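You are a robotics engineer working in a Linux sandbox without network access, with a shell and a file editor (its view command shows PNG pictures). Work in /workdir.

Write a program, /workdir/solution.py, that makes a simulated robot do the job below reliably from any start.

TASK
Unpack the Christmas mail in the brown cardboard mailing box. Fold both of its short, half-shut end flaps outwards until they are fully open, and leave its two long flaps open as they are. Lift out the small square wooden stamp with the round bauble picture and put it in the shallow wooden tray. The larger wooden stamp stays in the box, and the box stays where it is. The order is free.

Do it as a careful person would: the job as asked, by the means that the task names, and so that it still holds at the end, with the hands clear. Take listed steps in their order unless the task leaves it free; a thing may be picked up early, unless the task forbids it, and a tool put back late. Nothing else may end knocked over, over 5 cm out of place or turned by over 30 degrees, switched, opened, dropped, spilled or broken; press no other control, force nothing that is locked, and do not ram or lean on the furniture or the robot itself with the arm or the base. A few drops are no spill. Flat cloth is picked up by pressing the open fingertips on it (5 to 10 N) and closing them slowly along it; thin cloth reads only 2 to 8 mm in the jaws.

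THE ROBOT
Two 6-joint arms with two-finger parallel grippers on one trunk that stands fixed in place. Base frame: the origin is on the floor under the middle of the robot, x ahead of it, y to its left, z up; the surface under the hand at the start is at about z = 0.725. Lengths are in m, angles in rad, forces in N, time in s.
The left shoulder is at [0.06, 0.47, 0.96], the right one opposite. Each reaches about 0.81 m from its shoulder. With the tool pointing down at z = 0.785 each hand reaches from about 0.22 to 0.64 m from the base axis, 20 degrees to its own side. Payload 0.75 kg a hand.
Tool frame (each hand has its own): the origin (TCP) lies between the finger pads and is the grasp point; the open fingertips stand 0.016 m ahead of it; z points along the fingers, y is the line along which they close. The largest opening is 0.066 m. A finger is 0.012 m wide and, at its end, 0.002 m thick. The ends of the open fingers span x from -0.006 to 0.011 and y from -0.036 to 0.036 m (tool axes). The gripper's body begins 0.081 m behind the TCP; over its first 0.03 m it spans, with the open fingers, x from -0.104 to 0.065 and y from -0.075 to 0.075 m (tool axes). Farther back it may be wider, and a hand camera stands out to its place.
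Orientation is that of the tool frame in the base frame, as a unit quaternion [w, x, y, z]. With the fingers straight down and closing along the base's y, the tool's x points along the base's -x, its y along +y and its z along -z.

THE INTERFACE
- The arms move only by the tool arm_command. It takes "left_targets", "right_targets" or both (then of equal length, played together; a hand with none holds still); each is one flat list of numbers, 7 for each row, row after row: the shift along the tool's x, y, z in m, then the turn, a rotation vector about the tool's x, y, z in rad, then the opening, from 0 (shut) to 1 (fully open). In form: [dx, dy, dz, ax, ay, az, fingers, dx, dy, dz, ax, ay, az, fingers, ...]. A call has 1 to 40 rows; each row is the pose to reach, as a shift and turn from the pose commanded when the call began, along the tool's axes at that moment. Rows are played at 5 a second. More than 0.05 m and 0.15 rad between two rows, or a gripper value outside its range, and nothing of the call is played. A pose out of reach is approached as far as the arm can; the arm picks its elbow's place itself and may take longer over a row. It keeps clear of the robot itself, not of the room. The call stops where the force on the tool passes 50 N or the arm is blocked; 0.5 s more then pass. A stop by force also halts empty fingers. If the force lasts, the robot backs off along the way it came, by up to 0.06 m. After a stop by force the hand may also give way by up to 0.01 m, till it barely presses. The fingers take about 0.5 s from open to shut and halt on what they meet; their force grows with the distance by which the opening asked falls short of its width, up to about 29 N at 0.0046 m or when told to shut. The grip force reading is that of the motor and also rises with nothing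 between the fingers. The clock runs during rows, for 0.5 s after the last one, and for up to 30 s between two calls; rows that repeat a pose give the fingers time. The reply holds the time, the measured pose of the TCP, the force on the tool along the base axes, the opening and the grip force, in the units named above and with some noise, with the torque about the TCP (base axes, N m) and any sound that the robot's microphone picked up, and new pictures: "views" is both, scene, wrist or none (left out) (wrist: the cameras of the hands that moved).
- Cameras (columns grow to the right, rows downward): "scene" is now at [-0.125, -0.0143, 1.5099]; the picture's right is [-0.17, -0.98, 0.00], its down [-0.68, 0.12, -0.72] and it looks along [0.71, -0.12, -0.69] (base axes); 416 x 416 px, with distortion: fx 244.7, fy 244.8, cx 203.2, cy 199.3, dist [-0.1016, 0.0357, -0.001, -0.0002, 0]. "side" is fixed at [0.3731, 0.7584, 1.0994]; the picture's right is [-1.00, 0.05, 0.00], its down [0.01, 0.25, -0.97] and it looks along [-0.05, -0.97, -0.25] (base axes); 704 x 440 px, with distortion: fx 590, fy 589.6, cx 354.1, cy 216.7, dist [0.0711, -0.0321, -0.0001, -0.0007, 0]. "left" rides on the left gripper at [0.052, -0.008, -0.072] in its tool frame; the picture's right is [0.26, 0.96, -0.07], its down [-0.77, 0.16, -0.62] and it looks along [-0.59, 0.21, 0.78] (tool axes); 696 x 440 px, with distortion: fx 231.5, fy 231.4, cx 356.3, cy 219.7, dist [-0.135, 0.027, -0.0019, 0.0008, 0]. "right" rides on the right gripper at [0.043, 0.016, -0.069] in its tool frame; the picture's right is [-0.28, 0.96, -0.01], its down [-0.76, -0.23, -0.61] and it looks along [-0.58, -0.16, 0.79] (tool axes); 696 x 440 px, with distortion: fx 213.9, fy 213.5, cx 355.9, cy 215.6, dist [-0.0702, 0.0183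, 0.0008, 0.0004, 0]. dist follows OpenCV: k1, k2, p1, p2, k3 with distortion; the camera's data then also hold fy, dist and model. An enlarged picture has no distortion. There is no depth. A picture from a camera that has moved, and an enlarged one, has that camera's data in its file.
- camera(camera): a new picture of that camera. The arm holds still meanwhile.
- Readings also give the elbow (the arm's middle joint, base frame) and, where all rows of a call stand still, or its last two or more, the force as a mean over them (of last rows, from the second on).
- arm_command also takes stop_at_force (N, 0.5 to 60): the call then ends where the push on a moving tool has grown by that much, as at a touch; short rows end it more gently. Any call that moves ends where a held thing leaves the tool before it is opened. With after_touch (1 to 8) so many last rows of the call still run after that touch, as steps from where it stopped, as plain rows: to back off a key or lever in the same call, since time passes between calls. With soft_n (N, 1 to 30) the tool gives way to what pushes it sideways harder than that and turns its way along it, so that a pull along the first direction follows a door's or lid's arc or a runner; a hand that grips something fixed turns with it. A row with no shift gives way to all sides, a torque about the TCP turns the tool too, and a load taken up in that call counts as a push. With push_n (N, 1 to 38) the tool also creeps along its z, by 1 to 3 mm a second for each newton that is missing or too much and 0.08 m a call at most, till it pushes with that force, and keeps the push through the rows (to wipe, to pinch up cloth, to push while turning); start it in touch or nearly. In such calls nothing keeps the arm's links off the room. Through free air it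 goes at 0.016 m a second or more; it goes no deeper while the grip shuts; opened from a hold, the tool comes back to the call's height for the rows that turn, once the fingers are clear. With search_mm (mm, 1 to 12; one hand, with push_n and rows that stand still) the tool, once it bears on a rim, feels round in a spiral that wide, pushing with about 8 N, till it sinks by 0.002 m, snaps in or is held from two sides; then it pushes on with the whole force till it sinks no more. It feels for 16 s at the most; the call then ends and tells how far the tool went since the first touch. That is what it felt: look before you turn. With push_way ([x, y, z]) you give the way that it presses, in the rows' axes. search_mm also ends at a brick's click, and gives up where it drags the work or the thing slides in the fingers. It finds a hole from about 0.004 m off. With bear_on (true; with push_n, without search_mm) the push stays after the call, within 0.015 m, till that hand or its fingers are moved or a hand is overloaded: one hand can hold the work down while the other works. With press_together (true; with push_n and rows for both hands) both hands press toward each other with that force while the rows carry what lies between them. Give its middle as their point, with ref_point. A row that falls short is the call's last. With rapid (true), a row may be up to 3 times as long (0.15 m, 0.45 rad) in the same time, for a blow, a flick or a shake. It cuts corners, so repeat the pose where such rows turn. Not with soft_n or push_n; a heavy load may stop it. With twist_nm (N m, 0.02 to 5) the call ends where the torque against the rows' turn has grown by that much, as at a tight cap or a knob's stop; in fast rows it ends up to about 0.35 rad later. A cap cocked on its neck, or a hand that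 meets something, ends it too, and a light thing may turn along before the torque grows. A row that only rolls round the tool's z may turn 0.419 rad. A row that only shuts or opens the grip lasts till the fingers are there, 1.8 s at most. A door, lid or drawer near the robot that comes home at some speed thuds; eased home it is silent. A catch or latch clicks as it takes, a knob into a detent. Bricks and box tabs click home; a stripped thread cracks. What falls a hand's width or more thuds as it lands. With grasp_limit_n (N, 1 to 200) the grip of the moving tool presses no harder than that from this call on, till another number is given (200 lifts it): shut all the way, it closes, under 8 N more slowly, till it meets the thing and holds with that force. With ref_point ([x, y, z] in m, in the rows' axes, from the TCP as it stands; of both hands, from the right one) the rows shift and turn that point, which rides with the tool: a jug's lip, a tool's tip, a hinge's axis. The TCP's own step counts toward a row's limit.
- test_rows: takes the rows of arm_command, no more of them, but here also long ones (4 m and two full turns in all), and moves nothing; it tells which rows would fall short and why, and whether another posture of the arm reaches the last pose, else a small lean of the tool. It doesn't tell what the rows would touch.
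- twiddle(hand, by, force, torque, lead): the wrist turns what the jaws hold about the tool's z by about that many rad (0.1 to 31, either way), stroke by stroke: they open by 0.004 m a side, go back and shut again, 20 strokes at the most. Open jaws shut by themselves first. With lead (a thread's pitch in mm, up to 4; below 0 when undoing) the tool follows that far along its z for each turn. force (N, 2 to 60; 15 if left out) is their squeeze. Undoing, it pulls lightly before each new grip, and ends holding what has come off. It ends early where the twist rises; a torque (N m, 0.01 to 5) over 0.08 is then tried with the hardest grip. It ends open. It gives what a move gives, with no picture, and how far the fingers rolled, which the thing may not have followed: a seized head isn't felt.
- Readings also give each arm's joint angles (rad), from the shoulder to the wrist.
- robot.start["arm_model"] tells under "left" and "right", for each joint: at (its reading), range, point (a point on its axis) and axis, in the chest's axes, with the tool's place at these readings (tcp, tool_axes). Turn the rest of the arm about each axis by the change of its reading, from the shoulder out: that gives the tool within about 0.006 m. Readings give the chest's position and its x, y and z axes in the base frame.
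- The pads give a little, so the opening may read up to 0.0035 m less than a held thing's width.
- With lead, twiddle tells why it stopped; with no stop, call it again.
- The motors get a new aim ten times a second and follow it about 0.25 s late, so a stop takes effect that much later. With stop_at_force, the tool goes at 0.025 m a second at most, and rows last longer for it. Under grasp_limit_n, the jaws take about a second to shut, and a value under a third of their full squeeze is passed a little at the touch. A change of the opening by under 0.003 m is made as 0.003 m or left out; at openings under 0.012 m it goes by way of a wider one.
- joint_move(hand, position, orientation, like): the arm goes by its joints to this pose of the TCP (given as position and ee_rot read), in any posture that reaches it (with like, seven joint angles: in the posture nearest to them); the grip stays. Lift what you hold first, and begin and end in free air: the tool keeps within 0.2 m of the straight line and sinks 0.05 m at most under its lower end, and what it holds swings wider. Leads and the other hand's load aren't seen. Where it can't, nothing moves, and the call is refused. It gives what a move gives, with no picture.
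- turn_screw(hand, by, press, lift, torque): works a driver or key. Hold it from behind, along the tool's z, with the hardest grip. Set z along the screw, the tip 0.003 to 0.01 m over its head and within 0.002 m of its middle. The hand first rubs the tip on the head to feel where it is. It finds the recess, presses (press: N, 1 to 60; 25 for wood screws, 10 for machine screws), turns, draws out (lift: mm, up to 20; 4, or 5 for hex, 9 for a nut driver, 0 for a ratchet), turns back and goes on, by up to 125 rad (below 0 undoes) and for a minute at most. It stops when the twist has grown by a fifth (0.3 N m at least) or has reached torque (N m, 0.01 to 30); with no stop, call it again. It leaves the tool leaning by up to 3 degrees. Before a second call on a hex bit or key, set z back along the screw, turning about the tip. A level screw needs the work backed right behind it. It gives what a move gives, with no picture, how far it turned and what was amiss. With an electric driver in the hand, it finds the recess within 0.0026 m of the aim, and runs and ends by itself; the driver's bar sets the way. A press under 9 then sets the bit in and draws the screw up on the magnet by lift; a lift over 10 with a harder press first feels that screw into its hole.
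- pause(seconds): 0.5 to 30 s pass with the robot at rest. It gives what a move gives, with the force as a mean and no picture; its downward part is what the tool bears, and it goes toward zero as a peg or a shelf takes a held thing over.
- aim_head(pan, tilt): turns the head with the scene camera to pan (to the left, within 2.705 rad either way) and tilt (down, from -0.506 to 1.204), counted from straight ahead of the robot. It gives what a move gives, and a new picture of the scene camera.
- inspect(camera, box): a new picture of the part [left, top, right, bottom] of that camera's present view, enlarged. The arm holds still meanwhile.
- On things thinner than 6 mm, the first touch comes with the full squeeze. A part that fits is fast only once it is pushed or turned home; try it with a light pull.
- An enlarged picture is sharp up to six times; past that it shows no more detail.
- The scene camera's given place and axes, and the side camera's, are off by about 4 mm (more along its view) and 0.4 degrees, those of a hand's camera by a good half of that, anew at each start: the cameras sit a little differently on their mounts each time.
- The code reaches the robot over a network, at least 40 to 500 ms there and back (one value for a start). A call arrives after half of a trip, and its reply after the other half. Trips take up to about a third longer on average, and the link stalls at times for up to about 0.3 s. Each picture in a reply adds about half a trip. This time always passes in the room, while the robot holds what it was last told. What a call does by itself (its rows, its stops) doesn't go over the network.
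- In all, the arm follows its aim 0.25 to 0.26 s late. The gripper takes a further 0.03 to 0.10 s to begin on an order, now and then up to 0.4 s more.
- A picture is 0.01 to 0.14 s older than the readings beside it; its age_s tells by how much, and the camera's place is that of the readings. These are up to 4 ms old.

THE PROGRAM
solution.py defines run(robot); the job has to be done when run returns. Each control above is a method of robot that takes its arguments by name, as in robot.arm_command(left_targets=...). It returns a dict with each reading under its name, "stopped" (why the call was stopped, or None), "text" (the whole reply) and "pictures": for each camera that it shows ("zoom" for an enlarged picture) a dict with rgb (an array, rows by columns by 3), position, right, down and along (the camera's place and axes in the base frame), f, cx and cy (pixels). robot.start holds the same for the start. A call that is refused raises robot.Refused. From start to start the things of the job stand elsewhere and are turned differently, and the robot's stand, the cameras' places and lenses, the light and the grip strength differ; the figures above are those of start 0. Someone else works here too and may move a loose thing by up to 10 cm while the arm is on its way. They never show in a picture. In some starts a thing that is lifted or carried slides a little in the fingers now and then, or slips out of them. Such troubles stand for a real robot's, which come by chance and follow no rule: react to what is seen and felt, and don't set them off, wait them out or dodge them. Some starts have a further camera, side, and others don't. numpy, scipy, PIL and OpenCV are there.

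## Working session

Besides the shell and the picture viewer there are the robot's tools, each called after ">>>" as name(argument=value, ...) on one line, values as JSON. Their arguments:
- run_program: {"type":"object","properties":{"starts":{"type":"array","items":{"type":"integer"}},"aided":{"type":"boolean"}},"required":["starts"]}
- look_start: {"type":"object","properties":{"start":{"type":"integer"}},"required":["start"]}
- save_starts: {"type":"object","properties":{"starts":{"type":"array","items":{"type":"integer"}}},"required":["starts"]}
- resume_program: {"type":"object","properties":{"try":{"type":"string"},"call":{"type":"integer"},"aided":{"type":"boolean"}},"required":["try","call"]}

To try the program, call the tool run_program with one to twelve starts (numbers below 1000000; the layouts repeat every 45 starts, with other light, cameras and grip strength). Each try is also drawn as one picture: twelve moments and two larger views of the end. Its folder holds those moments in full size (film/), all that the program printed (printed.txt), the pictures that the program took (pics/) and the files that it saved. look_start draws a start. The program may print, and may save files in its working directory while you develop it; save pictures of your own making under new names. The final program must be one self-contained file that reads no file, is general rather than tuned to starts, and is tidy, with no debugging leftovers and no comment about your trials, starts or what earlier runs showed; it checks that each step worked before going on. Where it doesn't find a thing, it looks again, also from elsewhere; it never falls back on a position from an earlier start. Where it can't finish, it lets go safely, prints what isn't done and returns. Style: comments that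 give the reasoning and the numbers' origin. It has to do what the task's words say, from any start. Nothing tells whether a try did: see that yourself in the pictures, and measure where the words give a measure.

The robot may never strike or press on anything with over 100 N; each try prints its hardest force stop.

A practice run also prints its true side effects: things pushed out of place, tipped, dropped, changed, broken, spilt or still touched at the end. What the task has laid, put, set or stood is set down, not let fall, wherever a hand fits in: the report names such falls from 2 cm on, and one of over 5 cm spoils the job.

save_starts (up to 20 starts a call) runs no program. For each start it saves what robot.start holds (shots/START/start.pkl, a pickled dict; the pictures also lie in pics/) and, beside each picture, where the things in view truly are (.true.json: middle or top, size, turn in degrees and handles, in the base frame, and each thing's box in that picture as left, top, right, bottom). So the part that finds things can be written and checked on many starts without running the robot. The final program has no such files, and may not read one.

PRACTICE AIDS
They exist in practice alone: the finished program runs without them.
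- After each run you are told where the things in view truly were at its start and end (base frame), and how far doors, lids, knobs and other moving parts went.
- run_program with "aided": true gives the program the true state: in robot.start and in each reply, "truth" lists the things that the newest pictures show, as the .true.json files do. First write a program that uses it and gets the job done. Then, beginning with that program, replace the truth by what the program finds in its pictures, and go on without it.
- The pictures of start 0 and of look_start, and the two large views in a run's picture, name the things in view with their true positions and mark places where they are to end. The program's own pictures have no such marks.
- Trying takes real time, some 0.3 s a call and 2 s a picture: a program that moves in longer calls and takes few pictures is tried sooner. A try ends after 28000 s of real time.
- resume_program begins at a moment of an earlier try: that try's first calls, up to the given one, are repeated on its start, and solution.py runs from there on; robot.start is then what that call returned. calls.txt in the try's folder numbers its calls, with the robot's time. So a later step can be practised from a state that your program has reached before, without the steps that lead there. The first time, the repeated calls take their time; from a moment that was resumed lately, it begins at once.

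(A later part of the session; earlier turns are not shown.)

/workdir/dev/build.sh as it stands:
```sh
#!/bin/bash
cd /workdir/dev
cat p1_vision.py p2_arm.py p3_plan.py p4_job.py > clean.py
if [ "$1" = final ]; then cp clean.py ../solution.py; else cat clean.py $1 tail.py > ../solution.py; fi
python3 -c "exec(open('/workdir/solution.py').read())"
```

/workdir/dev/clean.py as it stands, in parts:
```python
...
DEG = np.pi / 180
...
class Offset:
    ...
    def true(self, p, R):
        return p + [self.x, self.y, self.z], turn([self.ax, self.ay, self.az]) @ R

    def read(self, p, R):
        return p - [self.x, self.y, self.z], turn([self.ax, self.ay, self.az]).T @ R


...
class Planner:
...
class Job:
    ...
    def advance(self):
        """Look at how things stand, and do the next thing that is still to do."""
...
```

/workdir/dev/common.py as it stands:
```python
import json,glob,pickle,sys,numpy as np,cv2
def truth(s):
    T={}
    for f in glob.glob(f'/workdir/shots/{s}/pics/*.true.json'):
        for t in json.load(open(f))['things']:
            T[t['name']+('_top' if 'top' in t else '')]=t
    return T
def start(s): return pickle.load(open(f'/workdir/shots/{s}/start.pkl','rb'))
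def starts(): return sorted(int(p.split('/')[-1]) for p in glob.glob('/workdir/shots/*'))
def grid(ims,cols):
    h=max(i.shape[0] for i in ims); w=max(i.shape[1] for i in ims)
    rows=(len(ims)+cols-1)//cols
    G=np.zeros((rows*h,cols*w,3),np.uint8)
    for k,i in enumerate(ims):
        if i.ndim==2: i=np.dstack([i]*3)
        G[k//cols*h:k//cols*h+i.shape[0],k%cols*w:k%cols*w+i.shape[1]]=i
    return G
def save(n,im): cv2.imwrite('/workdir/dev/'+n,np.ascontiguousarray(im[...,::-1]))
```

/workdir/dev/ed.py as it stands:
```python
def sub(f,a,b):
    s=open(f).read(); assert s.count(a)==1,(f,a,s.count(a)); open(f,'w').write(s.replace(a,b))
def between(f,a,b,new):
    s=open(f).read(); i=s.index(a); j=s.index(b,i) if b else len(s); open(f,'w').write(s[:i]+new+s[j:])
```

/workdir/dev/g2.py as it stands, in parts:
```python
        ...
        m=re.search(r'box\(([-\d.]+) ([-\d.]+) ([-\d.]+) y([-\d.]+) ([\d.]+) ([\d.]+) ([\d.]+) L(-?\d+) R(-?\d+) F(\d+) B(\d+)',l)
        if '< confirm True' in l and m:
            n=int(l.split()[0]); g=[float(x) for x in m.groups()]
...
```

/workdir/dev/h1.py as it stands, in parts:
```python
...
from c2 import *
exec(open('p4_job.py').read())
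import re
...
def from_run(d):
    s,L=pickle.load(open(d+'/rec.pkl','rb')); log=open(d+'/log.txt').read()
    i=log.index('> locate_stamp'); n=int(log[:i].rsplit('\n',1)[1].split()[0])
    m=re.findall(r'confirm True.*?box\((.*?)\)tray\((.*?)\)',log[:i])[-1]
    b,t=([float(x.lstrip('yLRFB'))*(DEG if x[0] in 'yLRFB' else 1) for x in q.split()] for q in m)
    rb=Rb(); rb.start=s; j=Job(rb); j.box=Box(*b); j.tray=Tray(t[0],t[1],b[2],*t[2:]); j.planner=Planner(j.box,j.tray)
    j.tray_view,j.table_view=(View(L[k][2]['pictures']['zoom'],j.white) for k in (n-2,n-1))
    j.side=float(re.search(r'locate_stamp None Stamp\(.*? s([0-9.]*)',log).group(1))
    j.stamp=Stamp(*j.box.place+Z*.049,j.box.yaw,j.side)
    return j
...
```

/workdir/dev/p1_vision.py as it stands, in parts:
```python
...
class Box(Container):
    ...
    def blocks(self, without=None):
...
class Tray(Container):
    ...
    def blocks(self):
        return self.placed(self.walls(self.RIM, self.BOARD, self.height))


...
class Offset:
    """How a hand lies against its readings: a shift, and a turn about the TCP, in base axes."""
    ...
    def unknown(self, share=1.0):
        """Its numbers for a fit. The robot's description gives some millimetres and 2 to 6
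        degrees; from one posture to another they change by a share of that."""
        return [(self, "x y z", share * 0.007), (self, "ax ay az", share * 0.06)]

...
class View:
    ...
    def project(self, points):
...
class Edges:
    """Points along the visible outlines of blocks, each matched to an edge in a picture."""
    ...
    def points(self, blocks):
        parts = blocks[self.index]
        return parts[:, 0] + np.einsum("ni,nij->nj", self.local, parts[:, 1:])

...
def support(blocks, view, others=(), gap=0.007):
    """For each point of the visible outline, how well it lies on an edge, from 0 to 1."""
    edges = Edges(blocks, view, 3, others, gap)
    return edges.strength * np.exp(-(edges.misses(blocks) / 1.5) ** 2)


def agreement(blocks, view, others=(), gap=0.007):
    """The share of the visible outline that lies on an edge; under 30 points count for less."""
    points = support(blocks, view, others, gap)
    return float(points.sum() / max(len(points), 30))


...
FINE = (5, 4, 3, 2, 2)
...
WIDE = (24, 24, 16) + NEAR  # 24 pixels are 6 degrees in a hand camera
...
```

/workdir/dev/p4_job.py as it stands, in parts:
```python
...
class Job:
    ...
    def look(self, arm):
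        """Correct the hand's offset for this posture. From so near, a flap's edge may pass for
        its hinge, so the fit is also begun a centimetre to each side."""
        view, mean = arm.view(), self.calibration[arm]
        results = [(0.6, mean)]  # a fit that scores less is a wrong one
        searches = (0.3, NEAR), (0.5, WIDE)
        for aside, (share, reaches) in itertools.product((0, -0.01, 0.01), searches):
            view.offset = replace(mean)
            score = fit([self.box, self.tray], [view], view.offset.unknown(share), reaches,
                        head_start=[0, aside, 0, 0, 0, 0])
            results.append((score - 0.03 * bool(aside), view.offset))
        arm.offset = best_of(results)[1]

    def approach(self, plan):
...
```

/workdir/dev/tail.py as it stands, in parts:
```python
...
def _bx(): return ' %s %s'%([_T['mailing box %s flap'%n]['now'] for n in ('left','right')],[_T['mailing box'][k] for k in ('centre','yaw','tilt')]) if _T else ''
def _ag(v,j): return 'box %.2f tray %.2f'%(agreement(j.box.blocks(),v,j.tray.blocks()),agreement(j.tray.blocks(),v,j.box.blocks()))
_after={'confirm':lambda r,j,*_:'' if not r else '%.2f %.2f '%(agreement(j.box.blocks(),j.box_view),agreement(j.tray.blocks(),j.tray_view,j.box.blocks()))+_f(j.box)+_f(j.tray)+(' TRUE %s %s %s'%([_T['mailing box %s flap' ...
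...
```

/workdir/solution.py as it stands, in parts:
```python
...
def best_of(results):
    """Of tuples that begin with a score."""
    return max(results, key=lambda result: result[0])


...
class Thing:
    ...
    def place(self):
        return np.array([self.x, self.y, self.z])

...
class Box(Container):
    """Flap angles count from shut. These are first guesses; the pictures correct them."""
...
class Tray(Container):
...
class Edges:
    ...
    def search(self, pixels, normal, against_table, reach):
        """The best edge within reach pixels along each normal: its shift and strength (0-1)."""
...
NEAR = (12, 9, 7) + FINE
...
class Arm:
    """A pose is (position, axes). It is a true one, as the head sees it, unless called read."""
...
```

View /workdir/dev/v_58527.png

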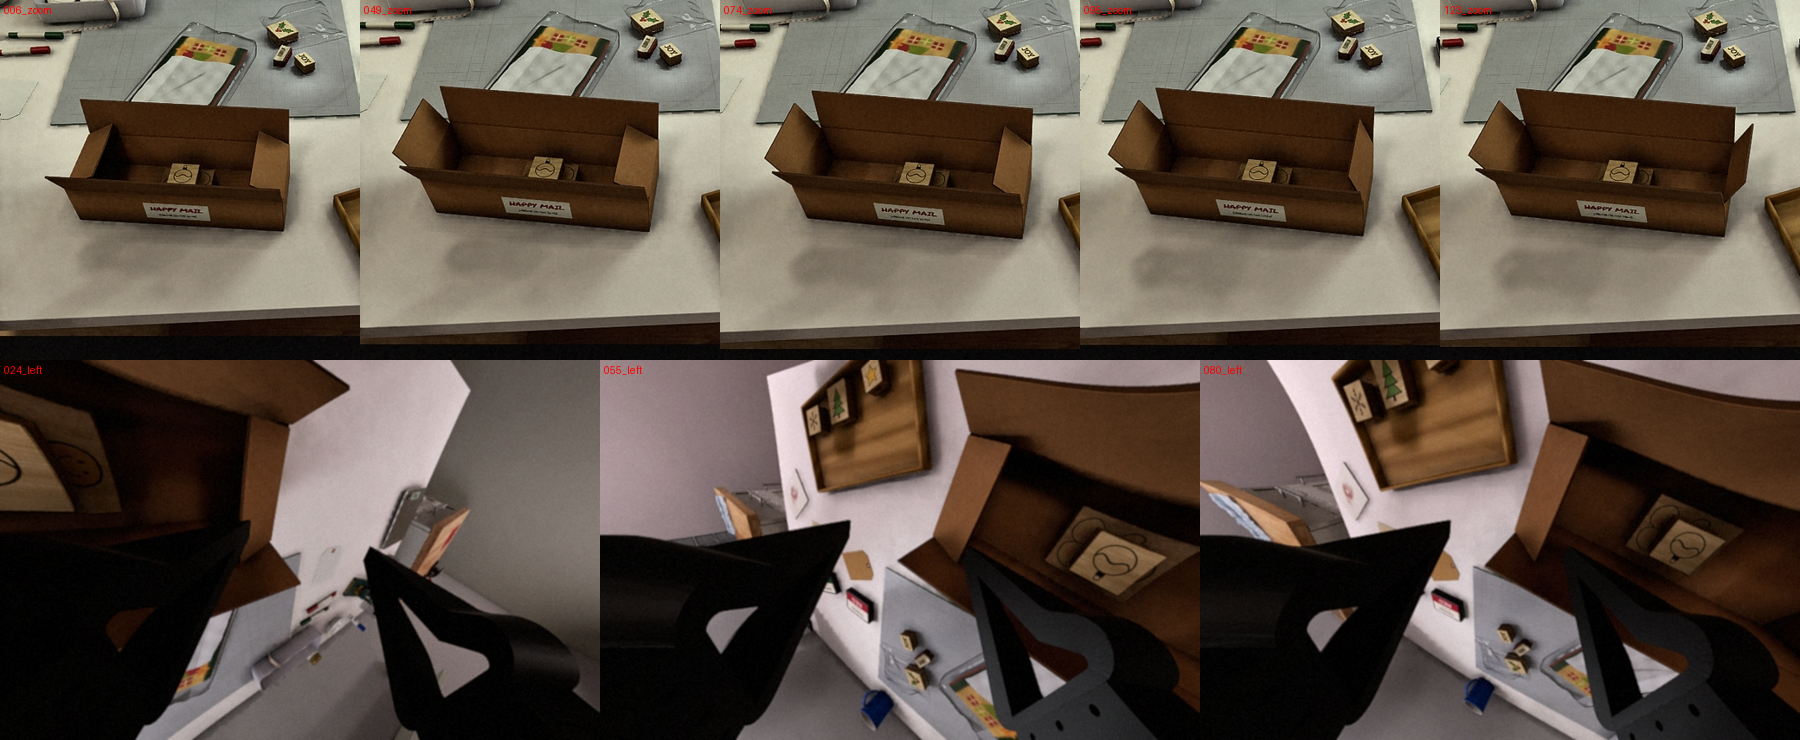

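>>> save_starts(starts=[58527])

```text
shots/58527: start.pkl, pics/000_scene.true.json, pics/000_right.true.json, pics/000_left.true.json, pics/000_side.true.json
```

```bash
cd /workdir/dev && cat > k1.py <<'EOF'
# replay the pictures of a final-build try through the fits; poses come from the cameras' files
import sys,glob,json,pickle
from PIL import Image
exec(open('clean.py').read())
np.set_printoptions(precision=3,suppress=True)
d=glob.glob('../runs/*_start%s'%sys.argv[1])[-1]
start=pickle.load(open('../shots/%s/start.pkl'%sys.argv[1],'rb'))
files=[f for f in sorted(glob.glob(d+'/pics/*.png')) if '/000_' not in f]
def pic(f):
    j=json.load(open(f[:-3]+'json')); j['rgb']=np.array(Image.open(f).convert('RGB')); return j
class Rb:
    def nxt(s,kind):
        f=files.pop(0); assert kind in f,(kind,f); s.last=f[-13:]; return {'pictures':{kind:pic(f)}}
    def aim_head(s,**k): return s.nxt('scene')
    def inspect(s,**k): return s.nxt('zoom')
    def camera(s,camera): return s.nxt(camera)
    def pause(s,seconds):
        r=dict(start); side='left' if 'left' in files[0] else 'right'; a,b=start['pictures'][side],pic(files[0])
        A,B=(Rotation.from_matrix(np.array([q['right'],q['down'],q['along']]).T).as_matrix() for q in (a,b))
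        w,*v=start[side+'_ee_rot']; R=B@A.T@Rotation.from_quat([*v,w]).as_matrix()
        r[side+'_position']=b['position']+B@A.T@(np.array(start[side+'_position'])-a['position'])
        r[side+'_ee_rot']=np.roll(Rotation.from_matrix(R).as_quat(),1); return r
rb=Rb(); rb.start=start
for n in ('move','settle','grip'): setattr(Arm,n,lambda *a,**k:None)
def so(o): return 'off(%.0f %.0f %.0f|%.1f %.1f %.1f)'%(o.x*1e3,o.y*1e3,o.z*1e3,o.ax/DEG,o.ay/DEG,o.az/DEG)
def sb(b): return 'box(%.3f %.3f %.3f y%.1f %.3f %.3f %.3f L%.0f R%.0f)'%(b.x,b.y,b.z,b.yaw/DEG,b.length,b.width,b.height,b.left/DEG,b.right/DEG)
_fit=fit; verbose=[0]; looks=[]
def fit(things,views,free,reaches,*a,**k):
    s=_fit(things,views,free,reaches,*a,**k)
    if verbose[0]: print('   fit %.2f'%s,so(views[0].offset)); verbose[1:]=[views[0]]
    return s
_look=Job.look
def look(s,arm):
    verbose[0]=1; _look(s,arm); verbose[0]=0; print(rb.last,'look',so(arm.offset),'mean',so(s.calibration[arm]),'mount',arm.mount*1e3); looks.append((verbose[1],arm.offset,s.box,s.tray))
Job.look=look
_flap=Planner.flap
def flap(s,arms,name):
    p=_flap(s,arms,name); print(name,sb(s.box),p.arm.side,'score %.3f'%p.score,len(p.work),p.closed,p.work[0][0],p.work[0][1][:,2]); return p
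Planner.flap=flap
j=Job(rb)
for _ in range(int(sys.argv[2])): j.advance()
EOF
python3 k1.py 58527 4; python3 -c "
import json
t=json.load(open('/workdir/shots/58527/pics/000_scene.true.json'))
for x in (t if isinstance(t,list) else t.get('things',t)):
    if 'mailing box\"' in json.dumps(x): print(x)"
```

```text
left box(0.456 0.188 0.793 y-4.2 0.336 0.127 0.080 L30 R35) left score 0.016 10 range(4, 9) [0.466 0.302 0.913] [ 0.047  0.641 -0.766]
   fit 0.63 off(-5 7 4|-6.3 2.8 0.3)
   fit 0.96 off(-5 9 -6|-4.4 2.8 0.4)
   fit 0.63 off(-5 7 4|-6.4 2.8 0.3)
   fit 0.96 off(-5 9 -6|-4.4 2.8 0.4)
   fit 0.63 off(-5 7 4|-6.3 2.8 0.3)
   fit 0.96 off(-5 9 -6|-4.4 2.8 0.4)
/024_left.png look off(-5 9 -6|-4.4 2.8 0.4) mean off(-3 5 6|-4.7 2.2 -0.3) mount [-0.646 -1.065 -1.037]
right box(0.465 0.183 0.793 y-6.5 0.336 0.127 0.080 L119 R34) left score -0.026 7 range(4, 6) [0.454 0.066 0.917] [-0.073 -0.639 -0.766]
   fit 0.72 off(-0 7 2|-6.2 0.7 1.4)
   fit 0.70 off(8 10 15|-4.9 2.6 0.7)
   fit 0.72 off(-0 7 2|-6.2 0.7 1.4)
   fit 0.71 off(8 10 15|-4.9 2.6 0.7)
   fit 0.72 off(-0 7 2|-6.2 0.7 1.4)
   fit 0.70 off(8 10 15|-4.9 2.6 0.7)
/055_left.png look off(-0 7 2|-6.2 0.7 1.4) mean off(-3 5 6|-4.7 2.2 -0.3) mount [-0.646 -1.065 -1.037]
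right box(0.460 0.158 0.793 y-6.9 0.336 0.127 0.080 L119 R46) left score -0.028 4 range(1, 3) [0.444 0.028 0.922] [ 0.08  -0.494 -0.866]
   fit 0.68 off(-0 8 4|-5.7 2.8 0.1)
   fit 0.71 off(5 9 12|-4.8 4.3 -0.1)
   fit 0.68 off(-0 8 4|-5.7 2.8 0.1)
   fit 0.71 off(5 9 12|-4.8 4.3 -0.1)
   fit 0.68 off(-0 8 4|-5.7 2.8 0.1)
   fit 0.71 off(5 9 12|-4.8 4.3 -0.1)
/080_left.png look off(5 9 12|-4.8 4.3 -0.1) mean off(-3 5 6|-4.7 2.2 -0.3) mount [-0.646 -1.065 -1.037]
right box(0.461 0.162 0.793 y-7.4 0.336 0.127 0.080 L119 R71) right score 0.011 5 range(1, 4) [0.426 0.001 0.92 ] [ 0.277 -0.011 -0.961]
   fit 0.81 off(-3 6 6|-2.3 -0.8 2.5)
   fit 0.81 off(-2 6 6|-2.3 -0.6 2.5)
   fit 0.81 off(-3 6 6|-2.3 -0.8 2.5)
   fit 0.81 off(-2 6 6|-2.3 -0.6 2.5)
   fit 0.25 off(-4 8 3|1.1 -1.7 3.0)
   fit 0.81 off(-2 6 6|-2.3 -0.6 2.5)
108_right.png look off(-3 6 6|-2.3 -0.8 2.5) mean off(-5 7 2|-1.3 -1.5 3.1) mount [ 1.18   1.778 -0.236]
{'name': 'mailing box', 'centre': [0.457, 0.181, 0.828], 'size': [0.339, 0.128, 0.08], 'yaw': -94.0, 'tilt': 0, 'foot_top_z': [0.788, 0.868], 'box': [93, 194, 197, 236]}
```

```bash
cd /workdir/dev && cat > k2.py <<'EOF'
import io,contextlib
with contextlib.redirect_stdout(io.StringIO()): exec(open('k1.py').read())
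view,_,box,tray=looks[1]; base=pic(d+'/pics/055_left.png')['rgb']; out=[]
for o in ([0,7,2,-6.2,.7,1.4],[8,10,15,-4.9,2.6,.7]):
    view.offset=Offset(*np.array(o[:3])/1e3,*np.array(o[3:])*DEG); _fit([box,tray],[view],view.offset.unknown(.3),FINE)
    im=cv2.resize(np.uint8(255*(base/255)**.6),None,fx=2,fy=2); bl=np.concatenate([box.blocks(),tray.blocks()])
    e=Edges(bl,view,3); s=support(bl,view)
    for p,v in zip(view.project(e.points(bl)),s): cv2.circle(im,np.int32(2*p+.5).tolist(),2,(int(255*(1-v)),int(255*v),0),-1)
    print(so(view.offset),'box %.2f tray %.2f'%(agreement(box.blocks(),view,tray.blocks()),agreement(tray.blocks(),view,box.blocks())))
    out.append(im[:640,380:1330])
for things in ([box],[tray]):
  for z in (0,.015):
    view.offset=replace(j.calibration[j.arms[0]],z=z); s=_fit(things,[view],view.offset.unknown(1),WIDE); print(type(things[0]).__name__,'%.2f'%s,so(view.offset))
print(tray)
Image.fromarray(np.hstack(out)).save('v2_58527.png')
EOF
python3 k2.py 58527 2;  python3 -c "
import json
t=json.load(open('/workdir/shots/58527/pics/000_scene.true.json'))
for x in (t if isinstance(t,list) else t.get('things',t)):
    if 'tray' in x['name']: print(x)"
```

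```text
off(-1 7 1|-6.3 0.7 1.4) box 0.56 tray 0.78
off(8 10 15|-4.9 2.6 0.7) box 0.74 tray 0.70
Box 0.87 off(3 6 15|-3.7 0.3 1.3)
Box 0.86 off(4 5 15|-3.3 0.7 1.3)
Tray 0.79 off(0 6 -3|-6.7 0.7 1.3)
Tray 0.80 off(-0 7 -0|-6.4 0.7 1.3)
Tray(x=0.3956733654366396, y=-0.24359741994518988, z=0.7925988088149853, yaw=0.3540050817940322, length=np.float64(0.3226027375037995), width=np.float64(0.200505699102084), height=np.float64(0.02761727174822613))
{'name': 'wooden stamp tray', 'top': [0.397, -0.253, 0.794], 'size': [0.311, 0.188], 'yaw': 110.0}
{'name': 'wooden stamp tray', 'centre': [0.397, -0.253, 0.802], 'size': [0.329, 0.204, 0.029], 'yaw': 110.0, 'tilt': 0, 'foot_top_z': [0.788, 0.816], 'box': [217, 190, 325, 266]}
```

View /workdir/dev/v2_58527.png

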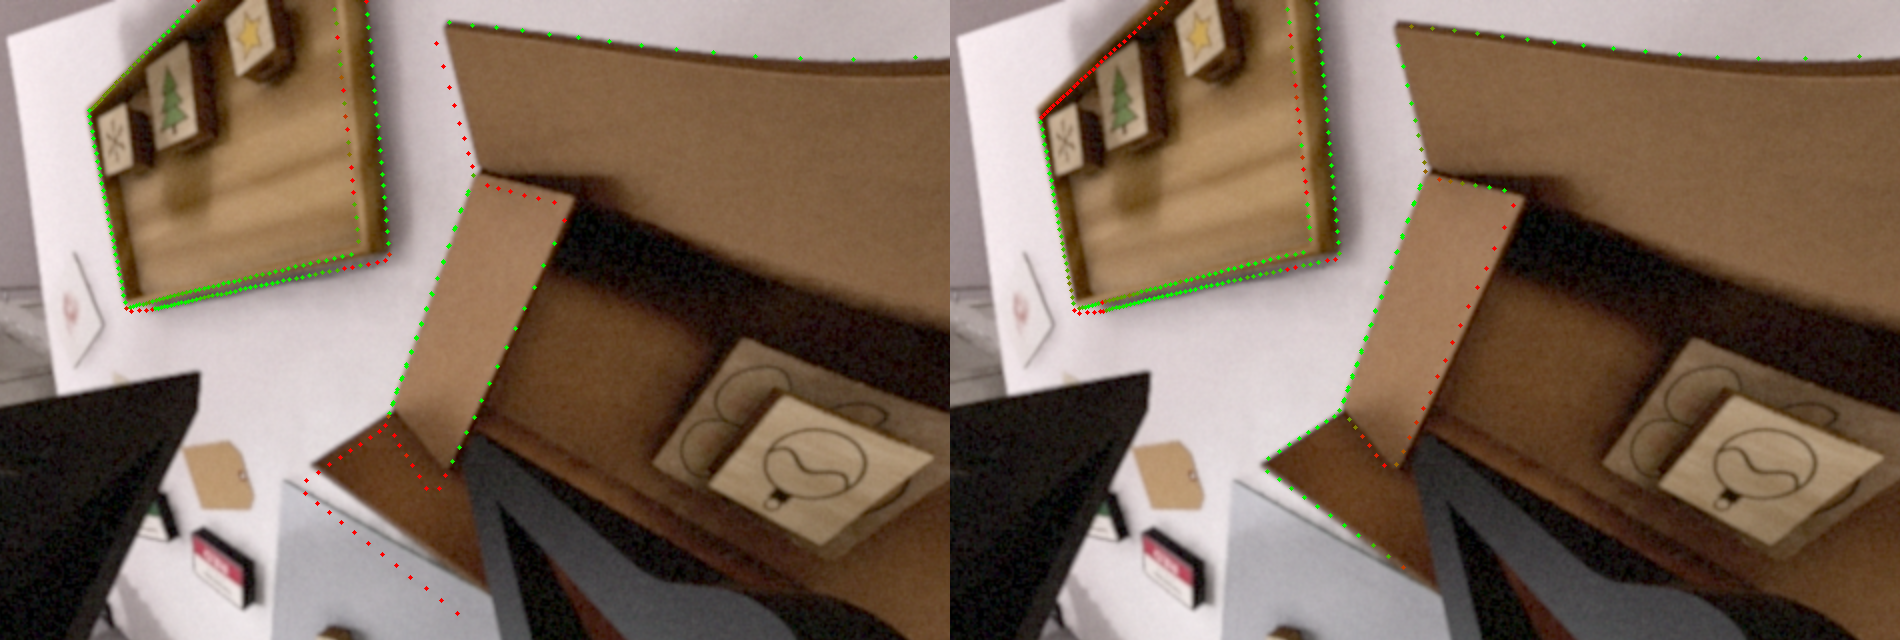

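```bash
cd /workdir/dev && nproc && cat c2.py | head -20 && grep -h "look\|calibrate\|measure_height" ../runs/024_*/log.txt | head -8 | cut -c1-170; ls -d ../runs/*/rec.pkl | cut -d/ -f3 | cut -d_ -f1 | uniq -c | tr '\n' ' '
```

```text
2
from common import *
import time
for f in ('p1_vision.py','p2_arm.py','p3_plan.py'): exec(open(f).read())
np.set_printoptions(suppress=True,linewidth=200,precision=3)
class Rb: pass
bp=best_plan
def best_plan(options,make):
    def mk(*a):
        p=make(*a)
        if p: p.work=type('L',(list,),{})(p.work); p.work.args=a; p.work.room=p.score
        return p
    return bp(options,mk)
def layout(s):
    rb=Rb(); rb.start=start(s%45); T=truth(s%45); arms=Arm(rb,'left'),Arm(rb,'right')
    b=T['mailing box']; t=T['wooden stamp tray']
    box=Box(*b['centre'][:2],b['foot_top_z'][0],(b['yaw']+90)*DEG,*b['size'])
    tray=Tray(*t['centre'][:2],t['foot_top_z'][0],(t['yaw']+90)*DEG,*t['size'])
    if s>=45:
        g=np.random.default_rng(s); box.x,box.y,box.z,box.yaw=g.uniform(.41,.565),g.uniform(.04,.235),g.uniform(.68,.83),g.uniform(-10,10)*DEG
        tray.z=box.z; tray.y=min(tray.y,box.y-.36)
  6     > measure_height .
 15     < measure_height None box(0.551 0.167 0.803 y-2.1 0.334 0.126 0.072 L30 R32 F117 B100)off(4 -4 4|1.1 -0.3 0.8) 35s
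 19     < look None off(6 -6 6|1.1 -0.9 0.9) 3s
 42     < look None off(-0 -5 2|0.5 -0.2 0.3) 3s
 62     < look None off(3 -4 6|0.0 -0.8 0.5) 2s
 74     > calibrate . right
 80     < calibrate None off(2 4 4|0.7 -2.4 1.0) 24s
 84     < look None off(-3 3 7|0.7 -2.5 1.8) 3s
      1 009       1 010       4 011      12 012       4 013      10 014       8 015       6 016      12 017      12 018       8 019      10 020       2 021       2 022      12 023      12 024       3 027       6 028      10 029 
```

```bash
cd /workdir/dev && md5sum ../solution.py solution_030.py && cat > k3.py <<'EOF'
# every recorded look: candidates of the fit, and whether counting the box again picks another
from c2 import *
exec(open('p4_job.py').read())
import re
def nums(q): return [float(x.lstrip('yLRFB'))*(DEG if x[0] in 'yLRFB' else 1) for x in q.split()]
def off(l):
    a,b=re.search(r'off\((.*?)\|(.*?)\)',l).groups(); return Offset(*np.array(a.split(),float)/1e3,*np.array(b.split(),float)*DEG)
out=[]
for f in sorted(glob.glob('../runs/02[0349]_*/rec.pkl')+glob.glob('../runs/01[89]_*/rec.pkl'))[int(sys.argv[1])::2]:
    d=f[:-8]; s,L=pickle.load(open(f,'rb')); rb=Rb(); rb.start=s; arms={k:Arm(rb,k) for k in ('left','right')}; views={}
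    for n,c in enumerate(L):
        if c[0]=='camera' and c[1]['camera'] in arms:
            rb.pause=lambda **k:L[n-1][2]; rb.camera=lambda **k:c[2]; views[n+1]=c[1]['camera'],arms[c[1]['camera']].view()
        if n>150: break
    cal={}; step=''
    for l in open(d+'/log.txt'):
        if not re.match(r' *\d+ ',l): continue
        n=int(l.split()[0])
        if n>150: break
        if '> open_flap' in l: step='flap '+l.split()[-1]
        if '> pick' in l: step='pick'
        if '< confirm True' in l:
            b,t=(nums(q) for q in re.search(r'box\((.*?)\)tray\((.*?)\)',l).groups()); box=Box(*b); tray=Tray(t[0],t[1],b[2],*t[2:])
        if ('< measure_height' in l or '< calibrate' in l) and n in views: cal[views[n][0]]=off(l)
        if '< look' in l and n in views:
            side,view=views[n]; C=[]
            for aside,(share,reaches) in itertools.product((0,-.01,.01),((.3,NEAR),(.5,WIDE))):
                view.offset=replace(cal[side]); sc=fit([box,tray],[view],view.offset.unknown(share),reaches,head_start=[0,aside,0,0,0,0])
                C.append((sc-.03*bool(aside),agreement(box.blocks(),view,tray.blocks()),list(vars(view.offset).values()),len(support(box.blocks(),view,tray.blocks()))))
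            B=[]
            for reaches in (NEAR,WIDE):
                view.offset=replace(cal[side]); sc=fit([box],[view],view.offset.unknown(.5),reaches,tray.blocks()); B.append((sc,list(vars(view.offset).values())))
            out.append((d[8:],n,step,side,box.right/DEG,list(vars(cal[side]).values()),C,B))
    pickle.dump(out,open('k3_%s.pkl'%sys.argv[1],'wb'))
EOF
export OMP_NUM_THREADS=1 OPENBLAS_NUM_THREADS=1; (timeout 560 python3 k3.py 0 > o1.txt 2>&1 & timeout 560 python3 k3.py 1 > o2.txt 2>&1; wait); tail -3 o1.txt o2.txt 2>/dev/null || (tail -n 3 o1.txt; tail -n 3 o2.txt); ls -la k3_*.pkl
```

```text
c15ade38a531062c81997c6b90ed83c5  ../solution.py
c15ade38a531062c81997c6b90ed83c5  solution_030.py
-rw-r--r-- 1 agent agent 128798 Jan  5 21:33 k3_0.pkl
-rw-r--r-- 1 agent agent 125198 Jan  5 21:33 k3_1.pkl
```

```bash
cd /workdir/dev && cat > k4.py <<'EOF'
import pickle,numpy as np
D=pickle.load(open('k3_0.pkl','rb'))+pickle.load(open('k3_1.pkl','rb'))
so=lambda o:'(%.0f %.0f %.0f|%.1f %.1f %.1f)'%(*np.array(o[:3])*1e3,*np.degrees(o[3:]))
print(len(D),'looks in',len({d[0] for d in D}),'tries'); E={}
for name,n,step,side,right,mean,C,B in D:
    ok=[c for c in C if c[0]>.6]; b=max(B)
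    if not ok: print('NONE',name,n,step,side,'best %.2f box-only %.2f'%(max(C)[0],b[0]),so(b[1]),so(mean)); continue
    old=max(ok); new=max(ok,key=lambda c:c[0]+c[1])
    if b[0]>.8: E.setdefault((step,side),[]).append([np.linalg.norm(np.subtract(c[2],b[1])[:3])*1e3 for c in (old,new)]+[1e3*(b[1][2]-new[2][2])])
    if np.linalg.norm(np.subtract(old[2],new[2])[:3])>.003:
        print(name[-3:],n,step,side[0],'old %.2f/%.2f'%old[:2],so(old[2]),'new %.2f/%.2f'%new[:2],so(new[2]),'box %.2f'%b[0],so(b[1]),'n',new[3])
for k,v in E.items(): v=np.array(v); print(k,len(v),'mean',v.mean(0).round(1),'max',v.max(0).round(1))
EOF
python3 k4.py
```

```text
343 looks in 64 tries
NONE 019_start215 19 flap left left best 0.45 box-only 0.45 (6 9 11|4.4 -1.6 -0.2) (4 8 8|4.0 -1.0 -0.7)
NONE 019_start229 19 flap left left best 0.45 box-only 0.45 (-0 10 5|-0.4 0.4 1.0) (1 7 5|1.1 0.9 -0.1)
NONE 019_start229 56 flap right left best 0.46 box-only 0.47 (-0 13 4|4.5 -0.1 -1.2) (1 7 5|1.1 0.9 -0.1)
229 125 pick r old 0.67/0.52 (0 25 12|-2.6 -0.9 0.2) new 0.66/0.81 (6 -2 10|-1.1 0.3 1.2) box 0.99 (2 2 12|-0.8 0.1 -0.2) n 72
231 72 flap right r old 0.65/0.77 (-9 3 4|3.1 2.5 -4.9) new 0.63/0.89 (-14 1 2|4.4 -0.2 -4.7) box 0.89 (-14 1 2|4.4 -0.3 -4.6) n 119
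NONE 020_start233 41 flap right left best 0.59 box-only 0.80 (-3 1 4|1.9 1.2 -1.7) (6 3 9|3.4 -0.4 0.9)
NONE 020_start235 19 flap left left best 0.41 box-only 0.41 (5 7 7|-0.1 -1.2 1.4) (3 8 9|1.7 0.5 1.1)
NONE 020_start237 19 flap left left best 0.44 box-only 0.26 (-1 6 7|0.8 -1.8 -1.8) (0 1 7|0.5 -1.6 -1.8)
NONE 023_start241 19 flap left left best 0.60 box-only 0.60 (-1 -0 5|0.6 -0.2 -2.8) (0 -3 4|-0.1 -0.9 -2.6)
NONE 023_start247 19 flap left left best 0.40 box-only 0.40 (1 6 2|-5.7 -0.0 0.8) (1 4 6|-1.9 1.1 0.9)
NONE 023_start249 19 flap left left best 0.44 box-only 0.44 (4 11 0|-1.0 -0.1 1.3) (1 6 3|1.2 0.8 0.6)
NONE 023_start251 19 flap left left best 0.38 box-only 0.38 (7 -4 5|-0.1 -2.9 -0.1) (4 -3 4|1.0 -0.3 0.7)
NONE 023_start251 104 flap right left best 0.58 box-only 0.47 (3 -9 -2|0.3 0.3 -0.2) (4 -3 4|1.0 -0.3 0.7)
NONE 024_start251 19 flap left left best 0.36 box-only 0.36 (7 -5 6|0.3 -2.6 0.1) (4 -4 4|1.1 -0.3 0.8)
NONE 024_start254 19 flap left left best 0.54 box-only 0.54 (-4 7 6|2.6 3.4 2.0) (-3 8 3|0.2 2.6 0.2)
NONE 024_start256 19 flap left left best 0.50 box-only 0.50 (5 14 10|5.1 -1.9 1.6) (3 9 5|3.1 -1.6 1.4)
NONE 024_start258 19 flap left left best 0.40 box-only 0.40 (-5 1 6|-0.5 2.6 4.9) (-8 -3 0|-1.1 3.4 3.7)
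262 92 pick l old 0.82/0.83 (-2 5 -8|-1.2 3.2 -0.3) new 0.82/0.84 (-5 7 -9|-0.7 1.0 -0.0) box 0.88 (-3 6 -8|-0.9 2.3 -0.2) n 68
NONE 029_start310 19 flap left left best 0.47 box-only 0.45 (-7 6 7|-0.4 0.9 3.9) (-7 3 6|-1.1 1.4 3.3)
NONE 018_start215 18 flap left left best 0.46 box-only 0.45 (6 9 11|4.5 -1.6 -0.2) (4 8 8|4.0 -1.0 -0.7)
217 113 pick r old 0.75/0.64 (-2 17 1|0.2 -5.0 5.2) new 0.72/0.98 (-7 15 6|1.0 -4.9 5.2) box 0.98 (-6 16 5|-0.1 -5.3 5.1) n 34
NONE 018_start217 123 pick right best 0.45 box-only 0.00 (-4 18 8|-1.1 -5.3 4.7) (-4 18 8|-1.1 -5.3 4.7)
NONE 018_start219 18 flap left left best 0.13 box-only 0.14 (-6 6 6|-1.8 1.6 0.1) (-6 3 5|-2.2 1.6 0.4)
NONE 019_start224 19 flap left left best 0.50 box-only 0.50 (-10 8 5|0.8 -0.2 -1.5) (-3 0 5|-1.8 -2.0 -0.9)
NONE 019_start226 19 flap left left best 0.53 box-only 0.53 (-1 -0 3|-0.0 -1.1 -4.9) (-1 -5 -0|-1.0 -2.1 -4.1)
228 41 flap right l old 0.78/0.70 (3 6 11|-1.4 -2.8 -0.1) new 0.78/0.75 (6 6 9|-1.7 -2.4 -0.4) box 0.87 (5 11 10|-3.4 -2.4 -0.9) n 93
NONE 019_start230 19 flap left left best 0.57 box-only 0.57 (-9 -3 3|-1.4 -0.4 -3.9) (-7 -4 5|-1.8 -1.5 -3.2)
NONE 020_start232 19 flap left left best 0.36 box-only 0.36 (-1 -1 -4|-7.3 2.0 4.4) (-2 1 2|-4.5 2.3 3.4)
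NONE 020_start234 67 flap right right best 0.60 box-only 0.71 (2 5 -4|0.6 -2.6 -2.3) (-2 4 -7|1.1 -2.9 -2.0)
242 42 flap right l old 0.68/0.73 (4 4 5|-0.5 1.9 0.5) new 0.67/0.78 (7 9 7|-2.2 4.3 -0.4) box 0.83 (4 9 5|-2.2 1.9 1.0) n 99
242 85 flap right r old 0.77/0.67 (-1 0 6|-2.8 -0.9 2.5) new 0.74/0.78 (2 1 2|-2.9 -1.9 2.4) box 0.77 (1 1 2|-3.0 -2.1 2.2) n 125
NONE 023_start242 110 pick left best 0.59 box-only 0.86 (4 5 5|-0.1 1.4 1.0) (4 5 5|-0.2 1.0 1.0)
NONE 023_start248 19 flap left left best 0.41 box-only 0.29 (-5 -1 -2|-2.3 -0.8 -0.5) (-3 -2 1|-3.1 -1.1 -0.0)
NONE 024_start255 19 flap left left best 0.49 box-only 0.49 (-1 -2 6|-0.4 -3.9 -1.1) (-3 -4 9|2.0 -2.2 -0.2)
261 69 flap right r old 0.78/0.78 (-4 6 -1|-3.3 0.2 0.6) new 0.76/0.83 (2 6 -10|-3.1 -2.3 0.5) box 0.86 (-2 6 -3|-3.6 -0.2 0.4) n 61
NONE 024_start263 85 flap right right best 0.60 box-only 0.62 (1 -0 -11|-1.5 0.1 -2.9) (2 -4 -9|-2.6 -0.2 -2.7)
NONE 029_start311 19 flap left left best 0.42 box-only 0.43 (-7 14 2|-3.6 2.5 -0.4) (-4 11 7|-1.5 1.9 -0.8)
NONE 029_start313 19 flap left left best 0.47 box-only 0.31 (-0 -5 -0|0.7 -2.4 -5.3) (-0 -7 -1|0.3 -3.0 -4.5)
317 121 pick r old 0.80/0.83 (7 4 14|2.0 2.0 -0.8) new 0.80/0.86 (9 3 12|2.8 2.8 -0.8) box 0.87 (9 3 11|2.9 2.8 -0.7) n 138
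NONE 029_start319 110 pick right best 0.57 box-only 0.70 (1 -2 1|-0.4 -0.6 -0.9) (-2 -2 -2|-0.5 -0.7 -0.5)
('flap right', 'right') 57 mean [2.3 2.3 0.5] max [8.  8.1 7.1]
('pick', 'left') 57 mean [ 1.6  1.6 -0.1] max [6.5 5.9 1.3]
('pick', 'right') 66 mean [3.8 3.4 0.7] max [23.6 14.1 11.7]
('flap left', 'left') 26 mean [ 0.  0. -0.] max [0.1 0.1 0. ]
('flap right', 'left') 56 mean [2.3 2.2 0. ] max [6.5 6.5 3.2]
```

```bash
cd /workdir/dev && python3 - <<'EOF'
from ed import sub
sub('p4_job.py','''        results = [(0.6, mean)]  # a fit that scores less is a wrong one
        searches = (0.3, NEAR), (0.5, WIDE)
''','''        results, searches = [(0, mean)], ((0.3, NEAR), (0.5, WIDE))
''')
sub('p4_job.py','''            results.append((score - 0.03 * bool(aside), view.offset))
        arm.offset = best_of(results)[1]
''','''            if score > 0.6 + 0.03 * bool(aside):  # a fit that scores less is a wrong one
                # The far tray shows more outline, but the near box tells more of the hand's place.
                score += agreement(self.box.blocks(), view, self.tray.blocks())
                results.append((score / 2 - 0.03 * bool(aside), view.offset))
        arm.offset = best_of(results)[1]
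''')
sub('k4.py',"new=max(ok,key=lambda c:c[0]+c[1])","new=max(ok,key=lambda c:c[0]+c[1]-.03*(C.index(c)>1))")
sub('k4.py',"    ok=[c","    if n<20: continue\n    ok=[c")
EOF
python3 k4.py | grep -v NONE; awk 'length>100{print FILENAME": "FNR}' p*.py; ./build.sh final; python3 k1.py 58527 3 | grep look; md5sum ../solution.py
```

```text
343 looks in 64 tries
229 125 pick r old 0.67/0.52 (0 25 12|-2.6 -0.9 0.2) new 0.66/0.81 (6 -2 10|-1.1 0.3 1.2) box 0.99 (2 2 12|-0.8 0.1 -0.2) n 72
231 72 flap right r old 0.65/0.77 (-9 3 4|3.1 2.5 -4.9) new 0.63/0.89 (-14 1 2|4.4 -0.2 -4.7) box 0.89 (-14 1 2|4.4 -0.3 -4.6) n 119
262 92 pick l old 0.82/0.83 (-2 5 -8|-1.2 3.2 -0.3) new 0.82/0.84 (-5 7 -9|-0.7 1.0 -0.0) box 0.88 (-3 6 -8|-0.9 2.3 -0.2) n 68
217 113 pick r old 0.75/0.64 (-2 17 1|0.2 -5.0 5.2) new 0.72/0.98 (-7 15 6|1.0 -4.9 5.2) box 0.98 (-6 16 5|-0.1 -5.3 5.1) n 34
228 41 flap right l old 0.78/0.70 (3 6 11|-1.4 -2.8 -0.1) new 0.78/0.75 (6 6 9|-1.7 -2.4 -0.4) box 0.87 (5 11 10|-3.4 -2.4 -0.9) n 93
242 42 flap right l old 0.68/0.73 (4 4 5|-0.5 1.9 0.5) new 0.67/0.78 (7 9 7|-2.2 4.3 -0.4) box 0.83 (4 9 5|-2.2 1.9 1.0) n 99
242 85 flap right r old 0.77/0.67 (-1 0 6|-2.8 -0.9 2.5) new 0.74/0.78 (2 1 2|-2.9 -1.9 2.4) box 0.77 (1 1 2|-3.0 -2.1 2.2) n 125
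261 69 flap right r old 0.78/0.78 (-4 6 -1|-3.3 0.2 0.6) new 0.76/0.83 (2 6 -10|-3.1 -2.3 0.5) box 0.86 (-2 6 -3|-3.6 -0.2 0.4) n 61
317 121 pick r old 0.80/0.83 (7 4 14|2.0 2.0 -0.8) new 0.80/0.86 (9 3 12|2.8 2.8 -0.8) box 0.87 (9 3 11|2.9 2.8 -0.7) n 138
('flap right', 'right') 57 mean [2.3 2.3 0.5] max [8.  8.1 7.1]
('pick', 'left') 57 mean [ 1.6  1.5 -0.1] max [6.5 5.9 1.3]
('pick', 'right') 66 mean [3.8 3.4 0.7] max [23.6 14.1 11.7]
('flap right', 'left') 56 mean [2.3 2.2 0. ] max [6.5 6.5 3.2]
/024_left.png look off(-5 9 -6|-4.4 2.8 0.4) mean off(-3 5 6|-4.7 2.2 -0.3) mount [-0.646 -1.065 -1.037]
/055_left.png look off(8 10 15|-4.9 2.6 0.7) mean off(-3 5 6|-4.7 2.2 -0.3) mount [-0.646 -1.065 -1.037]
/080_left.png look off(5 9 12|-4.8 4.3 -0.1) mean off(-3 5 6|-4.7 2.2 -0.3) mount [-0.646 -1.065 -1.037]
a409185569a20230522b0d50ad293244  ../solution.py
```

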